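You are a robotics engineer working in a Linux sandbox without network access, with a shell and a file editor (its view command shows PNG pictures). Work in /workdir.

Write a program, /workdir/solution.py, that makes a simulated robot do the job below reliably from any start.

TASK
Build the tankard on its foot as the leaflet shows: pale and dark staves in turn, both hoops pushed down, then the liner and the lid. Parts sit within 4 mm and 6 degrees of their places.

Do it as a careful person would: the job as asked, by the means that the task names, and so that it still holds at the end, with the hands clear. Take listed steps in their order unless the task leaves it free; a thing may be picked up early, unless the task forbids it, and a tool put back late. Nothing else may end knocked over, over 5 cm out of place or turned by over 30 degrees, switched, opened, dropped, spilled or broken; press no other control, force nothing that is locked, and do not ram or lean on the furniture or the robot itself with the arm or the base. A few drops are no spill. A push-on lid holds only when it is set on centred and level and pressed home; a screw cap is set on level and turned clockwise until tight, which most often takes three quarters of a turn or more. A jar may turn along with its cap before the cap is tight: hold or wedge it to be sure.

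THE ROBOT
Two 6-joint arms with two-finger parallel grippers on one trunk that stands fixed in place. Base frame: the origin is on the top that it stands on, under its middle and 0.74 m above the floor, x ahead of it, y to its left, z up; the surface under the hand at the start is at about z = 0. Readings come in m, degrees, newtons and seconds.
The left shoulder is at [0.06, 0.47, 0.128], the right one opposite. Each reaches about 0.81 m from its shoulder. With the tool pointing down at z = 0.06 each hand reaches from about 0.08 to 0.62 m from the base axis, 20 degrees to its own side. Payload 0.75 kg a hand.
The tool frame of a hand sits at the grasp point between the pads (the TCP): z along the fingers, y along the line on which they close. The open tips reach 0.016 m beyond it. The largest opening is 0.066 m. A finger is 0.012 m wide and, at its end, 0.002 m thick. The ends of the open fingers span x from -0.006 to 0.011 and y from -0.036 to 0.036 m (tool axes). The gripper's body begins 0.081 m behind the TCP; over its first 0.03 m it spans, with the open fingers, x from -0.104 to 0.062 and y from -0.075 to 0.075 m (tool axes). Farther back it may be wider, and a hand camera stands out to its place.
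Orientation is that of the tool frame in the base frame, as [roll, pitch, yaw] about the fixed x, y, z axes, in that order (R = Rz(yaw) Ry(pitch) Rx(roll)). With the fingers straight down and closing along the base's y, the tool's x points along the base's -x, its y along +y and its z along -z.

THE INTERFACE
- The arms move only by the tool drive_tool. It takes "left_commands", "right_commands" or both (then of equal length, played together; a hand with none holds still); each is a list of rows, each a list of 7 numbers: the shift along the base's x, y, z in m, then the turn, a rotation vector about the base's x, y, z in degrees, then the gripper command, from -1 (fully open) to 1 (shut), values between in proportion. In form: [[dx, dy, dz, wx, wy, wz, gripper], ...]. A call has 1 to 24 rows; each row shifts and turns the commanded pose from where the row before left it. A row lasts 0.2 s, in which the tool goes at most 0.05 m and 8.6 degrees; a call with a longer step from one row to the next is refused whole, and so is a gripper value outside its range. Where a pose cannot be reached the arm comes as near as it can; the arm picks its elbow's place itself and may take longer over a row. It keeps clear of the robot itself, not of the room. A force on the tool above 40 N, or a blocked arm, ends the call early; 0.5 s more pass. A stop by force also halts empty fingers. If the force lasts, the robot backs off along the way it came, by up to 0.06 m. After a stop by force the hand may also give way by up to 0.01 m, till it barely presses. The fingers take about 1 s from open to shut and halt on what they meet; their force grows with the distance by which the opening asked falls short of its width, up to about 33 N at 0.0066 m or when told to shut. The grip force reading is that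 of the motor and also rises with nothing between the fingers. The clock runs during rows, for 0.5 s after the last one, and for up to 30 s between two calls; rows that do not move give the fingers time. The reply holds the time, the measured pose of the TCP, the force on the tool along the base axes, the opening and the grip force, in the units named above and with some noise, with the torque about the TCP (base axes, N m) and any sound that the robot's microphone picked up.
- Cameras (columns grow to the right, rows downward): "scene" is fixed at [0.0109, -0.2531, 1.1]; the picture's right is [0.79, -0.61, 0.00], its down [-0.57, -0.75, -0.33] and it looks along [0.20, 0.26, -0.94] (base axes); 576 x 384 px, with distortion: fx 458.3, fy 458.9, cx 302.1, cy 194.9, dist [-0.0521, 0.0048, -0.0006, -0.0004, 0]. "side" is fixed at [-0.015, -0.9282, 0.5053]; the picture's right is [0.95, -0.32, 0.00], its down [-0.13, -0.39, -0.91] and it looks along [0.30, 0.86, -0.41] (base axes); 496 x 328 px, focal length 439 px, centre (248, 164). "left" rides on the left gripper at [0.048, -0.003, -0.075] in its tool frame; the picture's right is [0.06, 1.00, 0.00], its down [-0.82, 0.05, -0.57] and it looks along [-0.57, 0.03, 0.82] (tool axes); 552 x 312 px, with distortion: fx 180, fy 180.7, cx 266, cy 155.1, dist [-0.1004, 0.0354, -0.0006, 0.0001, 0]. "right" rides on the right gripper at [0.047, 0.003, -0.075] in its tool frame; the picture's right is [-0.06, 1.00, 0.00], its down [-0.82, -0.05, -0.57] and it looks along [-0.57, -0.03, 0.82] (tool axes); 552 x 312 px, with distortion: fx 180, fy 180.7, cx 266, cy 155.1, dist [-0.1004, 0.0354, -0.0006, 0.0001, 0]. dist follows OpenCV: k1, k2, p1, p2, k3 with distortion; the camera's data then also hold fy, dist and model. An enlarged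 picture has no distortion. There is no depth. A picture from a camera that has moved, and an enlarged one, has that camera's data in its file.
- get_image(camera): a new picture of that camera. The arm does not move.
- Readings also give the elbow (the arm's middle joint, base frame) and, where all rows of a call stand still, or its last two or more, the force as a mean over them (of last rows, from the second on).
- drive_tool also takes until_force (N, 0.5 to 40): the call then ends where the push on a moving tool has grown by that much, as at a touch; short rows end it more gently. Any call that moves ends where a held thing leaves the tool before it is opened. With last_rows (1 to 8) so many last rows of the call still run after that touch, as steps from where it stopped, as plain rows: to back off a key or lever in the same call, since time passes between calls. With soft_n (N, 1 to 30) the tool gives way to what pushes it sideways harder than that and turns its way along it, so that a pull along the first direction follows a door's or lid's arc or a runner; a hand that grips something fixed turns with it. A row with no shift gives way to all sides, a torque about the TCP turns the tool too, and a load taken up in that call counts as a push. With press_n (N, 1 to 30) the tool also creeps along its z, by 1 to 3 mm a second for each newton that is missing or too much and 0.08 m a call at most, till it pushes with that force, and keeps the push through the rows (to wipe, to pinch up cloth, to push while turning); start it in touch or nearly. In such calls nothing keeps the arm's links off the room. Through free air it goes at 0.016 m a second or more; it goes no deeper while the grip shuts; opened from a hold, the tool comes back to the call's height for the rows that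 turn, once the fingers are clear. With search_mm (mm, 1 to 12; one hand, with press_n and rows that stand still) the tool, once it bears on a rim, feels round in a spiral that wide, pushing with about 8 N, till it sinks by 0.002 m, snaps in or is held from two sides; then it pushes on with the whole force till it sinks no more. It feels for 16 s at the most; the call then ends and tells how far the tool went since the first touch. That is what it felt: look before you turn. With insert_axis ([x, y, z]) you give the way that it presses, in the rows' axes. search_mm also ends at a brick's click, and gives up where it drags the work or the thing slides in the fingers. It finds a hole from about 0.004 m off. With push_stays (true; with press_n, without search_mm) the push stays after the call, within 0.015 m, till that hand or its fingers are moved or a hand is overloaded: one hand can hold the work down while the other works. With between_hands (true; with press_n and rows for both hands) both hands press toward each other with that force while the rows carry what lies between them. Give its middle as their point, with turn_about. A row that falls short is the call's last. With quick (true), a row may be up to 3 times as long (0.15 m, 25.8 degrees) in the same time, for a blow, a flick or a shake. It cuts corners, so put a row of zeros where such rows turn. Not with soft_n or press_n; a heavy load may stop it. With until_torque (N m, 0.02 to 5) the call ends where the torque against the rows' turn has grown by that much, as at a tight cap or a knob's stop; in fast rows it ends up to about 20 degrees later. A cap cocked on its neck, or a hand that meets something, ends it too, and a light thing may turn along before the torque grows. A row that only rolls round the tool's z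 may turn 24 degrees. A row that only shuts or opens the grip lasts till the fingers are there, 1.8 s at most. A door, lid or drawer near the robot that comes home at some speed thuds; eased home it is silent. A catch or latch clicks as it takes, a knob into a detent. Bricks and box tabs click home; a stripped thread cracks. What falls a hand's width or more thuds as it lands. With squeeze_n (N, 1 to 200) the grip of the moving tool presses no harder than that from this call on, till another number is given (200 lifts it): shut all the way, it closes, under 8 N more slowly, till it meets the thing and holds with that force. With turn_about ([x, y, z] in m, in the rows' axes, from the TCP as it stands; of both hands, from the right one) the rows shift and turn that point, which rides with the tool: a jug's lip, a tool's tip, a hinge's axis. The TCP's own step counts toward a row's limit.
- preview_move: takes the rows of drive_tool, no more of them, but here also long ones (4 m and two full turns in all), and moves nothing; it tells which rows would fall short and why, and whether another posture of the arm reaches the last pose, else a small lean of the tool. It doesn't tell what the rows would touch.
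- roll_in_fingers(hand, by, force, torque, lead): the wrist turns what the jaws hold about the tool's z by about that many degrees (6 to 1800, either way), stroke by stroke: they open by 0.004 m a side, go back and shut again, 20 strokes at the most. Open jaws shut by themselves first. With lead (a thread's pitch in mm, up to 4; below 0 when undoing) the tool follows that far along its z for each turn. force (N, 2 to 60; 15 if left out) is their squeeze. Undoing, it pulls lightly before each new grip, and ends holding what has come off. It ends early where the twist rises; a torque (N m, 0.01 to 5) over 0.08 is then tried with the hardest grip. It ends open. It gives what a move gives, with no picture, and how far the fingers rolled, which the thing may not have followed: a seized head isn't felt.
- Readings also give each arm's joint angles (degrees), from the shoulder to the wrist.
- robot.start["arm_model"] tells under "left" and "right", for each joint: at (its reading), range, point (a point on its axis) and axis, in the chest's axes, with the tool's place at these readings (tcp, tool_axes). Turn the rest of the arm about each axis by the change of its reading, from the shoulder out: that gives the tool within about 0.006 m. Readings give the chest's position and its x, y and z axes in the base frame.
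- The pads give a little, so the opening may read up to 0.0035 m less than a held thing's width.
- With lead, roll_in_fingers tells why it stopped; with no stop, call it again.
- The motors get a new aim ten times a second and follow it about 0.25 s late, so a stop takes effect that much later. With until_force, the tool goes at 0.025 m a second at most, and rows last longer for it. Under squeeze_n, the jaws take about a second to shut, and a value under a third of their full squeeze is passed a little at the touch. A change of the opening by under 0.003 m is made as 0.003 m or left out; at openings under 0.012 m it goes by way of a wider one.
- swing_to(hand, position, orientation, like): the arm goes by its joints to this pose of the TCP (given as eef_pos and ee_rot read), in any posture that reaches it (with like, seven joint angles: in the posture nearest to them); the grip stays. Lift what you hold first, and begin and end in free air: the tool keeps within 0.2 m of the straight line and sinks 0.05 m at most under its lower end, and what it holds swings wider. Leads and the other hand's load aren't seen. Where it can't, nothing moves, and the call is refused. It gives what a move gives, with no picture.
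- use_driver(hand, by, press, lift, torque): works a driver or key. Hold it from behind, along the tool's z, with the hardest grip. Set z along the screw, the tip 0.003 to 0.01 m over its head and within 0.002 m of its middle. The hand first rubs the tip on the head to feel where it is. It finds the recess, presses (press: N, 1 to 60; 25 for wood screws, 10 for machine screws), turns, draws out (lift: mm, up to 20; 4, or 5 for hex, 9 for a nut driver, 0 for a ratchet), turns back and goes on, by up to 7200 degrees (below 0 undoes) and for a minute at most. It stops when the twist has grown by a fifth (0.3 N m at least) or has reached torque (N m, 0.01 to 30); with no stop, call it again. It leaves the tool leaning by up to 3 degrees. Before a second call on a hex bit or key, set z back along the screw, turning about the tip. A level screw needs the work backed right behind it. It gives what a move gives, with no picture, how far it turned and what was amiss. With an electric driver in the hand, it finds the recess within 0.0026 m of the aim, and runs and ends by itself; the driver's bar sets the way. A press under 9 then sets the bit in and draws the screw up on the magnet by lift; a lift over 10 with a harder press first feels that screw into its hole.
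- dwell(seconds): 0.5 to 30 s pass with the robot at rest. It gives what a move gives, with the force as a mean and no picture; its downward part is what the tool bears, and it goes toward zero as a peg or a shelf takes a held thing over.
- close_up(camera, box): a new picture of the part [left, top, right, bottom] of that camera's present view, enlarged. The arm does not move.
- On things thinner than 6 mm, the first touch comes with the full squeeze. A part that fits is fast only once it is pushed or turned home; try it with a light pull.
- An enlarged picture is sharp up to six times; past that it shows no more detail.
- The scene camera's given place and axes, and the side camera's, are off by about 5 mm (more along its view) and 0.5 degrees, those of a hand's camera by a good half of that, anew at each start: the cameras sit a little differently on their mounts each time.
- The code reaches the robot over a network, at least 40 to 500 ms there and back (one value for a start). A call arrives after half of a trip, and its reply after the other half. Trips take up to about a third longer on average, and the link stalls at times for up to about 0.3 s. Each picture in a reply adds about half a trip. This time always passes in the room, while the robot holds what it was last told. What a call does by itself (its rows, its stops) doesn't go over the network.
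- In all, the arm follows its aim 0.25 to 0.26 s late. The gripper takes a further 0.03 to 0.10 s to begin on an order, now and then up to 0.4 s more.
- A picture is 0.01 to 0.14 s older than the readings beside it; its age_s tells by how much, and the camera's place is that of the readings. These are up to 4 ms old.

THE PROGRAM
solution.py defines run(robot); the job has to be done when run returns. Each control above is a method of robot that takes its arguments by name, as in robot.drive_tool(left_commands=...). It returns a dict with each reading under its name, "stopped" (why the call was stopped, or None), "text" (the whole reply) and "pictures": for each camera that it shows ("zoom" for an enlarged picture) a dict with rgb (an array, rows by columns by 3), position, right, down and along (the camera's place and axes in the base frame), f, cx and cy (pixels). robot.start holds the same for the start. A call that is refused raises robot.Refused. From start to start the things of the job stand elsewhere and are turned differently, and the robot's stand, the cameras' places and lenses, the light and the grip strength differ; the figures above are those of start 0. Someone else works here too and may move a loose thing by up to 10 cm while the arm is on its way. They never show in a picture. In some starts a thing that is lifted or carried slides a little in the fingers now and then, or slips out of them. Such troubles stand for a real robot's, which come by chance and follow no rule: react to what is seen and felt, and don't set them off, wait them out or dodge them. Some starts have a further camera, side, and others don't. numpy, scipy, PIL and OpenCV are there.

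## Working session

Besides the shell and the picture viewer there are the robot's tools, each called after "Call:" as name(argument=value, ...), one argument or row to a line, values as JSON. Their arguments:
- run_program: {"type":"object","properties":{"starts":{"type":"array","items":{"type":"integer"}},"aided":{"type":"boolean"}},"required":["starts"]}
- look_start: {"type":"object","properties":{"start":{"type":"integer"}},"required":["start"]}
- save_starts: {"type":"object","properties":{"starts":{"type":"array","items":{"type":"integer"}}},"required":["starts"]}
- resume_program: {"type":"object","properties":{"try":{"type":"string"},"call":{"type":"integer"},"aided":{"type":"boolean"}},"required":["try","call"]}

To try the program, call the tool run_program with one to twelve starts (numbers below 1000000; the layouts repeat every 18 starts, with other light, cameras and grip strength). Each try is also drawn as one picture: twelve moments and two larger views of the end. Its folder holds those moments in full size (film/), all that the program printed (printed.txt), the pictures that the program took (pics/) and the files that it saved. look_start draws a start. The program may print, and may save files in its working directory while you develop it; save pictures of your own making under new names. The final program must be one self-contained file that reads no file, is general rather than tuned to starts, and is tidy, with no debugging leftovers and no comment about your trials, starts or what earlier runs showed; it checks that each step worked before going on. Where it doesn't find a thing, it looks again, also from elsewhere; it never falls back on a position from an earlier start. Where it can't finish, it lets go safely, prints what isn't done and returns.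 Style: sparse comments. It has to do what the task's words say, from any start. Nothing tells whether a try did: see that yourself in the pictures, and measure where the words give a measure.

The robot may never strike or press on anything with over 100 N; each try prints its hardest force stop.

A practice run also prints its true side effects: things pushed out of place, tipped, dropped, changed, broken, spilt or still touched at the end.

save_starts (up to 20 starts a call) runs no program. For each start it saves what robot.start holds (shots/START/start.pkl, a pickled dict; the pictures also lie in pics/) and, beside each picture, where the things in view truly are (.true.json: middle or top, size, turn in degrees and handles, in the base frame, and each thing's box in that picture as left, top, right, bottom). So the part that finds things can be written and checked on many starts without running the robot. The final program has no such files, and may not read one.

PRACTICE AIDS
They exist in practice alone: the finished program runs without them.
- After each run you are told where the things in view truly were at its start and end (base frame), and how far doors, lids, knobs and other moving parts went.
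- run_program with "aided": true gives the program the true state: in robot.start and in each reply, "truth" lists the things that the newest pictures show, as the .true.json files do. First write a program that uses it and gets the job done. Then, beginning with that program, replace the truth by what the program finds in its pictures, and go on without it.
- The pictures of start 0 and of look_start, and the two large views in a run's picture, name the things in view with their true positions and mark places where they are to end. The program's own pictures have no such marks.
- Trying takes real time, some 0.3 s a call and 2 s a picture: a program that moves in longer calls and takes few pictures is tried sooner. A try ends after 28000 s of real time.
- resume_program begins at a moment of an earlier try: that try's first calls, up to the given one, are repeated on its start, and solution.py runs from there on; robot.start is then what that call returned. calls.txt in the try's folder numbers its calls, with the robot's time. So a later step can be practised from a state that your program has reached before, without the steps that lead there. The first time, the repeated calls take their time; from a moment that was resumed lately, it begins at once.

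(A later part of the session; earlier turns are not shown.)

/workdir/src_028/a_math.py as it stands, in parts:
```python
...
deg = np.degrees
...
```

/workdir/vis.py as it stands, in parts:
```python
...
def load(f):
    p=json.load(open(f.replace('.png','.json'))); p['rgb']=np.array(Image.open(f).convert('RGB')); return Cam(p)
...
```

Call:
resume_program(
  try="029_start73",
  call=618,
  aided=true,
)

```text
start 73: the program ran to its end; ended at 1644 s after 353 calls; force stops 0; side effects: none; picture: runs/031_start73/film.png
truly, at the start (base frame, m): pale stave middle [0.263, 0.155, 0.067], turned -180.0 degrees; pale stave middle [0.308, 0.155, 0.067], turned -180.0 degrees; pale stave middle [0.353, 0.155, 0.067], turned -180.0 degrees; pale stave middle [0.398, 0.155, 0.067], turned -180.0 degrees; pale stave middle [0.443, 0.155, 0.067], turned -180.0 degrees; pale stave middle [0.488, 0.155, 0.067], turned -180.0 degrees; dark stave middle [0.262, -0.135, 0.067], turned 0.0 degrees; dark stave middle [0.307, -0.135, 0.067], turned 0.0 degrees; dark stave middle [0.352, -0.135, 0.067], turned 0.0 degrees; dark stave middle [0.397, -0.135, 0.067], turned 0.0 degrees; dark stave middle [0.442, -0.135, 0.067], turned 0.0 degrees; dark stave middle [0.487, -0.135, 0.067], turned 0.0 degrees; plain hoop middle [0.223, 0.038, 0.008], turned -59.0 degrees; handle hoop middle [0.248, -0.372, 0.016], turned 132.0 degrees; steel liner middle [0.411, 0.251, 0.064], turned -153.0 degrees; tankard lid middle [0.452, -0.327, 0.022], turned -80.0 degrees
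truly, at the end (base frame, m): pale stave middle [0.35, 0.046, 0.071], turned -150.0 degrees; pale stave middle [0.329, 0.01, 0.071], turned -90.0 degrees; pale stave middle [0.35, -0.025, 0.071], turned -30.0 degrees; pale stave middle [0.391, -0.025, 0.071], turned 30.0 degrees; pale stave middle [0.411, 0.01, 0.071], turned 90.0 degrees; pale stave middle [0.391, 0.046, 0.071], turned 149.0 degrees; dark stave middle [0.335, 0.031, 0.071], turned -120.0 degrees; dark stave middle [0.335, -0.01, 0.071], turned -60.0 degrees; dark stave middle [0.37, -0.03, 0.071], turned 0.0 degrees; dark stave middle [0.406, -0.01, 0.071], turned 60.0 degrees; dark stave middle [0.37, 0.051, 0.071], turned 180.0 degrees; dark stave middle [0.405, 0.031, 0.071], turned 120.0 degrees; plain hoop middle [0.37, 0.011, 0.052], turned -127.0 degrees; handle hoop middle [0.37, -0.01, 0.085], turned -91.0 degrees; steel liner middle [0.37, 0.01, 0.088], turned -103.0 degrees; tankard lid middle [0.369, 0.011, 0.165], turned -35.0 degrees
done
```

Call:
resume_program(
  try="029_start74",
  call=569,
  aided=true,
)

```text
start 74: the program ran to its end; ended at 1132 s after 303 calls; force stops 0; side effects: none; picture: runs/032_start74/film.png
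truly, at the start (base frame, m): pale stave middle [0.263, 0.105, 0.067], turned -180.0 degrees; pale stave middle [0.308, 0.105, 0.067], turned -180.0 degrees; pale stave middle [0.353, 0.105, 0.067], turned -180.0 degrees; pale stave middle [0.398, 0.105, 0.067], turned -180.0 degrees; pale stave middle [0.443, 0.105, 0.067], turned -180.0 degrees; pale stave middle [0.488, 0.105, 0.067], turned -180.0 degrees; dark stave middle [0.262, -0.185, 0.067], turned 0.0 degrees; dark stave middle [0.307, -0.185, 0.067], turned 0.0 degrees; dark stave middle [0.352, -0.185, 0.067], turned 0.0 degrees; dark stave middle [0.397, -0.185, 0.067], turned 0.0 degrees; dark stave middle [0.442, -0.185, 0.067], turned 0.0 degrees; dark stave middle [0.487, -0.185, 0.067], turned 0.0 degrees; plain hoop middle [0.255, 0.264, 0.008], turned -172.0 degrees; handle hoop middle [0.217, -0.345, 0.016], turned -12.0 degrees; steel liner middle [0.39, 0.242, 0.064], turned 67.0 degrees; tankard lid middle [0.472, -0.375, 0.022], turned -37.0 degrees
truly, at the end (base frame, m): pale stave middle [0.35, -0.005, 0.071], turned -151.0 degrees; pale stave middle [0.329, -0.041, 0.071], turned -90.0 degrees; pale stave middle [0.349, -0.076, 0.071], turned -30.0 degrees; pale stave middle [0.39, -0.076, 0.071], turned 30.0 degrees; pale stave middle [0.411, -0.041, 0.071], turned 90.0 degrees; pale stave middle [0.391, -0.005, 0.071], turned 150.0 degrees; dark stave middle [0.335, -0.02, 0.071], turned -120.0 degrees; dark stave middle [0.334, -0.061, 0.071], turned -60.0 degrees; dark stave middle [0.369, -0.081, 0.071], turned 0.0 degrees; dark stave middle [0.405, -0.061, 0.071], turned 59.0 degrees; dark stave middle [0.37, 0.0, 0.071], turned 179.0 degrees; dark stave middle [0.405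, -0.02, 0.071], turned 120.0 degrees; plain hoop middle [0.369, -0.039, 0.052], turned 80.0 degrees; handle hoop middle [0.369, -0.061, 0.083], turned -92.0 degrees; steel liner middle [0.502, 0.118, 0.08], turned 75.0 degrees; tankard lid middle [0.472, -0.375, 0.022], turned -37.0 degrees
the liner was not found
not done: liner lid
```

Call:
resume_program(
  try="029_start77",
  call=575,
  aided=true,
)

```text
start 77: the program ran to its end; ended at 1180 s after 305 calls; force stops 0; side effects: none; picture: runs/033_start77/film.png
truly, at the start (base frame, m): pale stave middle [0.262, 0.155, 0.067], turned -180.0 degrees; pale stave middle [0.307, 0.155, 0.067], turned -180.0 degrees; pale stave middle [0.352, 0.155, 0.067], turned -180.0 degrees; pale stave middle [0.397, 0.155, 0.067], turned -180.0 degrees; pale stave middle [0.442, 0.155, 0.067], turned -180.0 degrees; pale stave middle [0.487, 0.155, 0.067], turned -180.0 degrees; dark stave middle [0.263, -0.134, 0.067], turned 0.0 degrees; dark stave middle [0.308, -0.134, 0.067], turned 0.0 degrees; dark stave middle [0.353, -0.134, 0.067], turned 0.0 degrees; dark stave middle [0.398, -0.134, 0.067], turned 0.0 degrees; dark stave middle [0.443, -0.134, 0.067], turned 0.0 degrees; dark stave middle [0.488, -0.134, 0.067], turned 0.0 degrees; plain hoop middle [0.163, 0.057, 0.008], turned -83.0 degrees; handle hoop middle [0.085, -0.165, 0.016], turned -53.0 degrees; steel liner middle [0.089, 0.19, 0.064], turned -109.0 degrees; tankard lid middle [0.435, -0.274, 0.022], turned -46.0 degrees
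truly, at the end (base frame, m): pale stave middle [0.349, 0.046, 0.071], turned -150.0 degrees; pale stave middle [0.328, 0.01, 0.071], turned -90.0 degrees; pale stave middle [0.349, -0.026, 0.071], turned -30.0 degrees; pale stave middle [0.39, -0.026, 0.071], turned 31.0 degrees; pale stave middle [0.41, 0.009, 0.071], turned 91.0 degrees; pale stave middle [0.389, 0.045, 0.071], turned 149.0 degrees; dark stave middle [0.334, 0.03, 0.071], turned -120.0 degrees; dark stave middle [0.334, -0.011, 0.071], turned -59.0 degrees; dark stave middle [0.369, -0.031, 0.071], turned 0.0 degrees; dark stave middle [0.404, -0.011, 0.071], turned 61.0 degrees; dark stave middle [0.369, 0.051, 0.071], turned 179.0 degrees; dark stave middle [0.404, 0.03, 0.071], turned 120.0 degrees; plain hoop middle [0.369, 0.009, 0.052], turned 163.0 degrees; handle hoop middle [0.369, -0.011, 0.085], turned -92.0 degrees; steel liner middle [0.368, 0.01, 0.088], turned -85.0 degrees; tankard lid middle [0.369, 0.01, 0.165], turned -61.0 degrees
done
```

Call:
resume_program(
  try="029_start80",
  call=588,
  aided=true,
)

```text
start 80: the program ran to its end; ended at 1034 s after 305 calls; force stops 0; side effects: none; picture: runs/034_start80/film.png
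truly, at the start (base frame, m): pale stave middle [0.263, 0.155, 0.067], turned -180.0 degrees; pale stave middle [0.308, 0.155, 0.067], turned -180.0 degrees; pale stave middle [0.353, 0.155, 0.067], turned -180.0 degrees; pale stave middle [0.398, 0.155, 0.067], turned -180.0 degrees; pale stave middle [0.443, 0.155, 0.067], turned -180.0 degrees; pale stave middle [0.488, 0.155, 0.067], turned -180.0 degrees; dark stave middle [0.262, -0.135, 0.067], turned 0.0 degrees; dark stave middle [0.307, -0.135, 0.067], turned 0.0 degrees; dark stave middle [0.352, -0.135, 0.067], turned 0.0 degrees; dark stave middle [0.397, -0.135, 0.067], turned 0.0 degrees; dark stave middle [0.442, -0.135, 0.067], turned 0.0 degrees; dark stave middle [0.487, -0.135, 0.067], turned 0.0 degrees; plain hoop middle [0.341, 0.265, 0.008], turned -67.0 degrees; handle hoop middle [0.315, -0.252, 0.041], turned -180.0 degrees; steel liner middle [0.536, 0.325, 0.064], turned 128.0 degrees; tankard lid middle [0.481, -0.279, 0.022], turned -97.0 degrees
truly, at the end (base frame, m): pale stave middle [0.35, 0.045, 0.071], turned -150.0 degrees; pale stave middle [0.33, 0.008, 0.071], turned -90.0 degrees; pale stave middle [0.352, -0.026, 0.071], turned -29.0 degrees; pale stave middle [0.392, -0.025, 0.071], turned 32.0 degrees; pale stave middle [0.412, 0.011, 0.071], turned 91.0 degrees; pale stave middle [0.391, 0.046, 0.071], turned 151.0 degrees; dark stave middle [0.335, 0.03, 0.071], turned -120.0 degrees; dark stave middle [0.336, -0.012, 0.071], turned -59.0 degrees; dark stave middle [0.372, -0.031, 0.071], turned 2.0 degrees; dark stave middle [0.407, -0.01, 0.071], turned 62.0 degrees; dark stave middle [0.37, 0.051, 0.071], turned -179.0 degrees; dark stave middle [0.406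, 0.031, 0.071], turned 121.0 degrees; plain hoop middle [0.371, 0.011, 0.052], turned -142.0 degrees; handle hoop middle [0.371, -0.011, 0.084], turned -90.0 degrees; steel liner middle [0.522, 0.211, 0.045], turned 178.0 degrees; tankard lid middle [0.481, -0.279, 0.022], turned -97.0 degrees
the liner was not found
not done: liner lid
```

```bash
cd /workdir; export OMP_NUM_THREADS=1; for r in 030_start70 031_start73 033_start77; do echo "== $r"; grep -h "RETRY\|STANDUP\|TROUBLE\|STOP\|stood\|DETOUR" runs/$r/log.txt | sed 's/  */ /g' | cut -c1-130 | head -14; done; grep -h "SPOT liner" runs/030_start70/log.txt | awk '$(NF-1)>0.44' | cut -c1-110 | head -8;  grep -h "SPOT liner" runs/034_start80/log.txt runs/032_start74/log.txt | awk '$(NF-1)>0.44' | cut -c1-110 | head -12
```

```text
== 030_start70
[596] DETOUR left [11.57 48.31 48.71 6.17 19.3 19.63] [ -32.46 258.57 310.57 -200. 180.13 310.06]
[772] STANDUP 17.93 left 28.73 65.00 [-24.13 240. 71.43]
[790] RETRY liner the fingers missed it
[806] STANDUP 4.68 left 34.89 55.00 [ 26.98 310. 67.81]
[827] RETRY liner the fingers missed it
[843] STANDUP 17.90 left 29.38 65.00 [-24.13 240. 71.43]
[864] RETRY liner the fingers missed it
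[899] DETOUR left [22.74 52.48 45.35 10.71 6.13 3.38] [-246.97 383.8 443.41 -200.01 180.32 310.53]
[917] STANDUP 4.70 left 34.72 55.00 [ 26.98 310. 67.81]
[938] RETRY liner the fingers missed it
[963] STANDUP 17.90 left 26.87 65.00 [-24.13 240. 71.43]
[1020] RETRY liner the fingers missed it
[1044] DETOUR left [ 6.51 47.75 59.29 15.86 26.53 12.81] [-122.09 361.55 441.12 -200.01 180.32 310.76]
[1060] STANDUP 17.92 left 26.20 65.00 [-24.13 240. 71.43]
== 031_start73
[802] STANDUP 529.14 left 13.48 15.00 [ 81.24 310. 60.65]
[818] TRUTH stood [([0.451, 0.32, 0.033], 90.0, 90)]
[826] STANDUP 4.99 left 35.00 55.00 [ -0. 283.02 67.81]
[843] TRUTH stood [([0.37, 0.32, 0.064], -52.0, 0)]
== 033_start77
[654] STANDUP 20.39 right 34.87 55.00 [-160. -283.02 67.81]
[661] STOP drive_tool stopped in row 5 (right hand): the held thing left the tool; the commanded pose is now the measured one
[661] RETRY liner it slipped out of the fingers
[689] STANDUP 20.37 right 33.87 55.00 [-160. -283.02 67.81]
[709] TRUTH stood [([0.211, -0.303, 0.064], -102.0, 0)]
[655] SPOT liner [-30.   16.5  34. ] [-11.36   8.37  32.93] 0.54 91
[657] SPOT liner [-13.87 135.34  31.81] [-10.23 135.1   31.  ] 0.85 89
[745] SPOT liner [-22.   16.5  34. ] [-8.92  5.52 32.15] 0.48 90
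[770] SPOT liner [104.99 280.25  34.  ] [122.07 299.11  35.23] 0.89 90
[772] SPOT liner [ -2.91 321.66  35.18] [ -2.6  321.52  39.14] 0.93 94
[775] SPOT liner [ -2.6  321.52  39.14] [ -3.18 321.44  39.18] 0.93 94
[804] SPOT liner [100.99 276.25  34.  ] [120.37 302.68  35.21] 0.87 90
[806] SPOT liner [120.37 302.68  35.21] [120.18 302.75  35.49] 0.87 90
[684] SPOT liner [ 112.28 -211.67   34.  ] [ 156.52 -212.     59.05] 0.48 88
[686] SPOT liner [153.01 -85.1   62.52] [161.89 -84.92  59.62] 0.53 91
[736] SPOT liner [  38. -196.    0.] [ -25.55 -177.36    5.15] 0.47 41
[752] SPOT liner [-133.5  156.    34. ] [-135.58  144.3    37.79] 0.45 91
[753] SPOT liner [-133.5  156.    34. ] [-135.33  144.9    38.48] 0.45 90
[837] SPOT liner [-145.5  152.    34. ] [-141.1   138.31   63.48] 0.52 89
[839] SPOT liner [-141.1   138.31   63.48] [-141.3   138.06   62.71] 0.51 89
```

```bash
cd /workdir; sed -n '1,40p' runs/030_start70/log.txt | grep -v "fix " | cut -c1-110; sed -n '/^\[77[5-9]\]/p;/^\[78[0-9]\]/p;/^\[790\]/p' runs/030_start70/log.txt | cut -c1-120; grep -h "width\|STOP\|TROUBLE" runs/030_start70/log.txt | cut -c1-140
```

```text
[583] see left 251 0.57 [ 1.32 -2.31 -0.65  0.18  0.08  1.18]
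[584] see right 324 0.71 [ 2.97  2.2  -1.41  0.17  0.03  1.33]
[584] MOUTH [ 0.24 -0.22  0.  ]
[589] see left 60 0.28 [  5.14 -14.78   1.04  -5.69   0.3   -3.54]
[589] SPOT liner [ 54. 324.   0.] [ 59.14 309.22   1.04] 0.28 6
[590] see left 13 0.06 [-1.34 -0.74  1.66 -0.42 -0.6   0.36]
[590] SPOT liner [-318.  376.    0.] [-319.34  375.26    1.66] 0.06 1
[591] see left 23 0.12 [  2.61 -18.72  -0.15  -0.74   0.85  -5.76]
[591] SPOT liner [ -2. 340.   0.] [  0.61 321.28  -0.15] 0.12 1
[594] see left 11 0.05 [ 0.81 -1.7  -0.56  0.65 -0.13  0.02]
[594] SPOT liner [-322.  244.    0.] [-321.19  242.3    -0.56] 0.05 1
[595] see left 29 0.13 [ -1.8  -13.59  -0.66   1.61   0.54  -0.7 ]
[595] SPOT liner [ 10. 300.   0.] [  8.2  286.41  -0.66] 0.13 2
[596] see left 35 0.18 [10.81 12.93  2.03 -1.28  1.51 -0.02]
[596] SPOT liner [110. 172.   0.] [120.81 184.93   2.03] 0.18 2
[596] DETOUR left [11.57 48.31 48.71  6.17 19.3  19.63] [ -32.46  258.57  310.57 -200.    180.13  310.06]
[600] see left 30 0.13 [ 1.99 -0.46  1.7  -0.12  1.33 -0.05]
[600] SPOT liner [ 26. 308.   0.] [ 27.99 307.54   1.7 ] 0.13 1
[601] see left 23 0.14 [ 0.55 -1.71  0.62 -0.83  0.48 -0.05]
[601] SPOT liner [ 70. 152.   0.] [ 70.55 150.29   0.62] 0.14 1
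[602] see left 15 0.09 [-0.8  -0.38 -0.64 -0.04  0.67  0.23]
[602] SPOT liner [-26. 320.   0.] [-26.8  319.62  -0.64] 0.09 1
[605] see left 30 0.13 [ 2.75  1.89  1.41 -0.07  2.35  0.05]
[605] SPOT liner [ 70. 344.   0.] [ 72.75 345.89   1.41] 0.13 2
[606] see left 32 0.14 [ 9.4  -1.82 -0.06 -0.26  1.41 -0.08]
[606] SPOT liner [ 26. 348.   0.] [ 35.4  346.18  -0.06] 0.14 1
[607] see left 38 0.16 [ -8.75 -13.38   0.78   0.28   1.24   0.25]
[607] SPOT liner [170. 264.   0.] [161.25 250.62   0.78] 0.16 1
[610] see left 32 0.14 [-4.67 -8.87  1.53 -2.72  1.9  -0.61]
[610] SPOT liner [ 38. 340.   0.] [ 33.33 331.13   1.53] 0.14 3
[611] see left 70 0.29 [ 2.17 -3.79  1.04  1.64 -2.29  0.08]
[611] SPOT liner [-238.  144.    0.] [-235.83  140.21    1.04] 0.29 3
[612] see left 27 0.11 [ 0.85  3.05 -1.38  0.87 -0.17  5.28]
[612] SPOT liner [146. 260.   0.] [146.85 263.05  -1.38] 0.11 1
[615] see left 26 0.16 [ -5.39 -12.69   3.98   2.1   -0.32   0.08]
[615] SPOT liner [-306.  132.    0.] [-311.39  119.31    3.98] 0.16 2
[616] see left 68 0.28 [-9.75 -1.34  3.06  1.98 -0.43 -0.31]
[616] SPOT liner [-198.  128.    0.] [-207.75  126.66    3.06] 0.28 2
[775] see left 136 0.93 [ 0.   -0.18 -0.56 -0.02  0.09 -0.  ]
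[775] SPOT liner [ -2.6  321.52  39.14] [ -3.18 321.44  39.18] 0.93 94
[778] settle [-110.6  -35.1    0.5] 117.82 [-14.1  -33.89  16.35  11.75   5.92 -11.98] [1 1 1 1 1 1]
[779] settle [-105.31  -31.95    0.59] 115.90 [-13.32 -33.86  16.38  11.43   4.29 -11.81] [1 1 1 1 1 1]
[780] settle [-102.06  -29.57    0.64] 114.69 [-12.78 -33.7   16.31  11.25   3.43 -11.51] [1 1 1 1 1 1]
[781] settle [-99.65 -27.45   0.74] 112.68 [-12.2  -33.33  16.27  10.93   2.77 -11.28] [1 1 1 1 1 1]
[782] settle [-95.76 -25.89   0.79] 111.06 [-11.73 -32.92  16.07  10.65   1.97 -10.9 ] [1 1 1 1 1 1]
[783] settle [-93.   -23.16   0.78] 110.99 [-11.17 -32.83  15.89  10.54   1.44 -10.69] [1 1 1 1 1 1]
[784] settle [-90.66 -20.17   0.87] 108.42 [-10.57 -32.72  16.17  10.42   0.35 -10.24] [1 1 1 1 1 1]
[788] width 0.00 [-62.92  26.95 175.66]
[790] RETRY liner the fingers missed it
[788] width 0.00 [-62.92  26.95 175.66]
[825] width 0.00 [-137.82   61.88   93.97]
[862] width 0.00 [-127.96   41.22  181.58]
[936] width 0.00 [-177.53  116.11   64.67]
[1018] width 0.00 [-476.87  387.1   786.48]
[1085] width 0.00 [-260.28   78.65  101.62]
[1221] width 0.00 [-229.37  167.63  243.45]
[1224] STOP drive_tool stopped in row 2 (left hand): the force on the tool passed its limit at 40 N (the readings are from after the stop); 
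[1224] TROUBLE the left arm was stopped on its way
```

```bash
cd /workdir && export OMP_NUM_THREADS=1; grep -h "TEXT" runs/030_start70/log.txt | cut -c1-300 | head -5; python3 - <<'E'
from lib import *
t=np.load('runs/030_start70/trace.npy'); t=t[t[:,1]==1]
for r in t[(t[:,0]<780)][-9:]: print(r[0],deg(r[2:8]).round(0),deg(r[8:14]).round(0),r[14:17])
bad=np.abs(deg(t[:,2:8]-t[:,8:14])).max(1)>5; print(t[bad,0][:5])
import glob
n=0
for f in sorted(glob.glob('runs/0[23]*/trace.npy')):
    t=np.load(f)
    if len(t) and t.ndim==2:
        bad=np.abs(deg(t[:,2:8]-t[:,8:14])).max(1)>6
        if bad.any(): print(f,bad.sum(),t[bad,0][:5])
E
grep -h TEXT runs/0[23]*/log.txt | sed 's/^\[[0-9]*\] //; s/[0-9.]\+/N/g' | cut -c1-170 | sort | uniq -c | sort -rn | head -12
```

```text
[1224] TEXT ['stops so far: 1, the hardest at 40 N', 'stopped in row 2 (left hand): the force on the tool passed its limit at 40 N (the readings are from after the stop); the commanded pose is now the measured one']
[1228] TEXT ['stops so far: 1, the hardest at 40 N']
755.0 [-55. -31. 120.  -6.  89. -54.] [-85. -26.  97.  10. 126. -56.] [-0.3 -1.   0.4]
766.0 [-55. -31. 120.  -6.  89. -54.] [-85. -26.  97.  10. 126. -56.] [-0.8 -0.9  0. ]
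768.0 [-38. -21.  94.  -6. 105.  53.] [-85. -26.  97.  10. 126. -56.] [ 0.5 -0.8 -0.5]
773.0 [-38. -21.  94.  -6. 105.  53.] [-85. -26.  97.  10. 126. -56.] [1.4 0.1 0.3]
774.0 [-26.  22.  90. -15.  93. -14.] [-85. -26.  97.  10. 126. -56.] [1.3 0.5 2. ]
776.0 [-27.  23.  95. -16.  90. -13.] [-85. -26.  97.  10. 126. -57.] [-0.1 -1.7  6. ]
777.0 [-27.  23.  95. -16.  90. -13.] [-42. -12. 110.  -2.  97. -26.] [0.2 0.  5.3]
778.0 [-27.  23.  97. -16.  87. -13.] [-42. -11. 113.  -2.  94. -27.] [ 3.4 -4.   3.9]
779.0 [-26.  24.  97. -16.  86. -12.] [-42. -11. 113.  -3.  93. -26.] [ 2.5 -2.3  4.7]
[597. 598. 603. 608. 613.]
runs/020_start0/trace.npy 10 [ 44.  65.  72. 133. 160.]
runs/020_start1/trace.npy 7 [ 94. 102. 160. 167. 222.]
runs/020_start10/trace.npy 8 [ 72.  80. 129. 162. 199.]
runs/020_start16/trace.npy 11 [ 35.  36.  73.  83. 170.]
runs/020_start2/trace.npy 8 [ 74.  82. 144. 172. 205.]
runs/020_start6/trace.npy 8 [ 69.  78. 163. 196. 205.]
runs/023_start19/trace.npy 7 [100. 109. 172. 179. 238.]
runs/023_start20/trace.npy 8 [ 70.  79. 144. 174. 212.]
runs/023_start21/trace.npy 8 [ 89.  98. 160. 168. 229.]
runs/023_start22/trace.npy 9 [ 34.  35.  81. 143. 174.]
runs/023_start23/trace.npy 8 [ 91.  98. 160. 168. 230.]
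runs/023_start24/trace.npy 7 [ 33.  75.  82. 176. 216.]
runs/023_start26/trace.npy 8 [ 93.  96. 104. 173. 181.]
runs/023_start28/trace.npy 8 [ 74.  81. 143. 175. 211.]
runs/023_start32/trace.npy 8 [ 74.  83. 161. 196. 240.]
runs/023_start34/trace.npy 9 [ 34.  35.  80.  87. 171.]
runs/024_start20/trace.npy 8 [ 82.  89. 154. 186. 220.]
runs/024_start24/trace.npy 9 [ 34.  71.  79. 173. 210.]
runs/024_start32/trace.npy 8 [ 75.  83. 146. 178. 215.]
runs/024_start34/trace.npy 9 [ 34.  35.  82.  89. 184.]
runs/024_start35/trace.npy 9 [ 50.  73.  80. 147. 179.]
runs/027_start38/trace.npy 8 [ 78.  85. 151. 185. 227.]
runs/027_start41/trace.npy 8 [ 98. 105. 181. 188. 247.]
runs/027_start42/trace.npy 8 [ 33.  71.  78. 172. 208.]
runs/027_start43/trace.npy 7 [ 89.  97. 159. 167. 226.]
runs/027_start44/trace.npy 8 [ 92.  94. 101. 162. 169.]
runs/027_start45/trace.npy 2 [ 99. 158.]
runs/027_start46/trace.npy 9 [ 50.  73.  81. 141. 176.]
runs/027_start48/trace.npy 7 [ 93. 100. 168. 175. 238.]
runs/027_start49/trace.npy 9 [ 71.  78.  99. 106. 107.]
runs/027_start50/trace.npy 8 [ 77.  85. 150. 186. 222.]
runs/027_start51/trace.npy 8 [ 33.  76.  83. 191. 229.]
runs/028_start52/trace.npy 11 [34. 35. 54. 75. 77.]
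runs/028_start53/trace.npy 7 [ 76.  83. 144. 178. 231.]
runs/028_start55/trace.npy 7 [ 93. 100. 184. 191. 257.]
runs/028_start56/trace.npy 9 [ 34.  72.  79. 141. 174.]
runs/028_start57/trace.npy 8 [ 94. 103. 191. 200. 265.]
runs/028_start60/trace.npy 9 [ 33.  71.  80. 170. 207.]
runs/028_start63/trace.npy 8 [ 96. 103. 190. 198. 273.]
runs/028_start65/trace.npy 7 [ 90.  98. 179. 187. 249.]
runs/028_start66/trace.npy 6 [ 90. 178. 186. 245. 253.]
runs/028_start67/trace.npy 9 [ 70.  79.  94. 104. 105.]
runs/028_start69/trace.npy 9 [ 33.  69.  77. 140. 147.]
runs/029_start70/trace.npy 61 [34. 35. 50. 68. 70.]
runs/029_start71/trace.npy 7 [ 75.  82. 145. 180. 214.]
runs/029_start72/trace.npy 10 [ 69.  76. 133. 165. 206.]
runs/029_start73/trace.npy 6 [ 94. 186. 193. 255. 265.]
runs/029_start74/trace.npy 14 [ 38.  75.  86. 145. 177.]
runs/029_start75/trace.npy 9 [ 99. 109. 191. 198. 257.]
runs/029_start77/trace.npy 9 [ 95. 102. 117. 138. 178.]
runs/029_start80/trace.npy 12 [100. 102. 189. 201. 261.]
runs/030_start70/trace.npy 286 [597. 598. 603. 608. 613.]
runs/031_start73/trace.npy 1 [811.]
    209 TEXT ['stops so far: N, the hardest at N N']
      5 TEXT ['stopped in row N (left hand): the held thing left the tool; the commanded pose is now the measured one']
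      5 TEXT ['heard: thud']
      3 TEXT ['stops so far: N, the hardest at N N', 'stopped in row N (left hand): the force on the tool passed its limit at N N (the readings are from after the stop); the comm
      2 TEXT ['stops so far: N, the hardest at N N', 'stopped in row N (right hand): the force on the tool passed its limit at N N (the readings are from after the stop); the com
      2 TEXT ['stopped in row N (right hand): the held thing left the tool; the commanded pose is now the measured one']
      1 TEXT ['stops so far: N, the hardest at N N', 'stopped in row N (right hand): the force on the tool passed its limit at N N (the readings are from after the stop) (hand on
```

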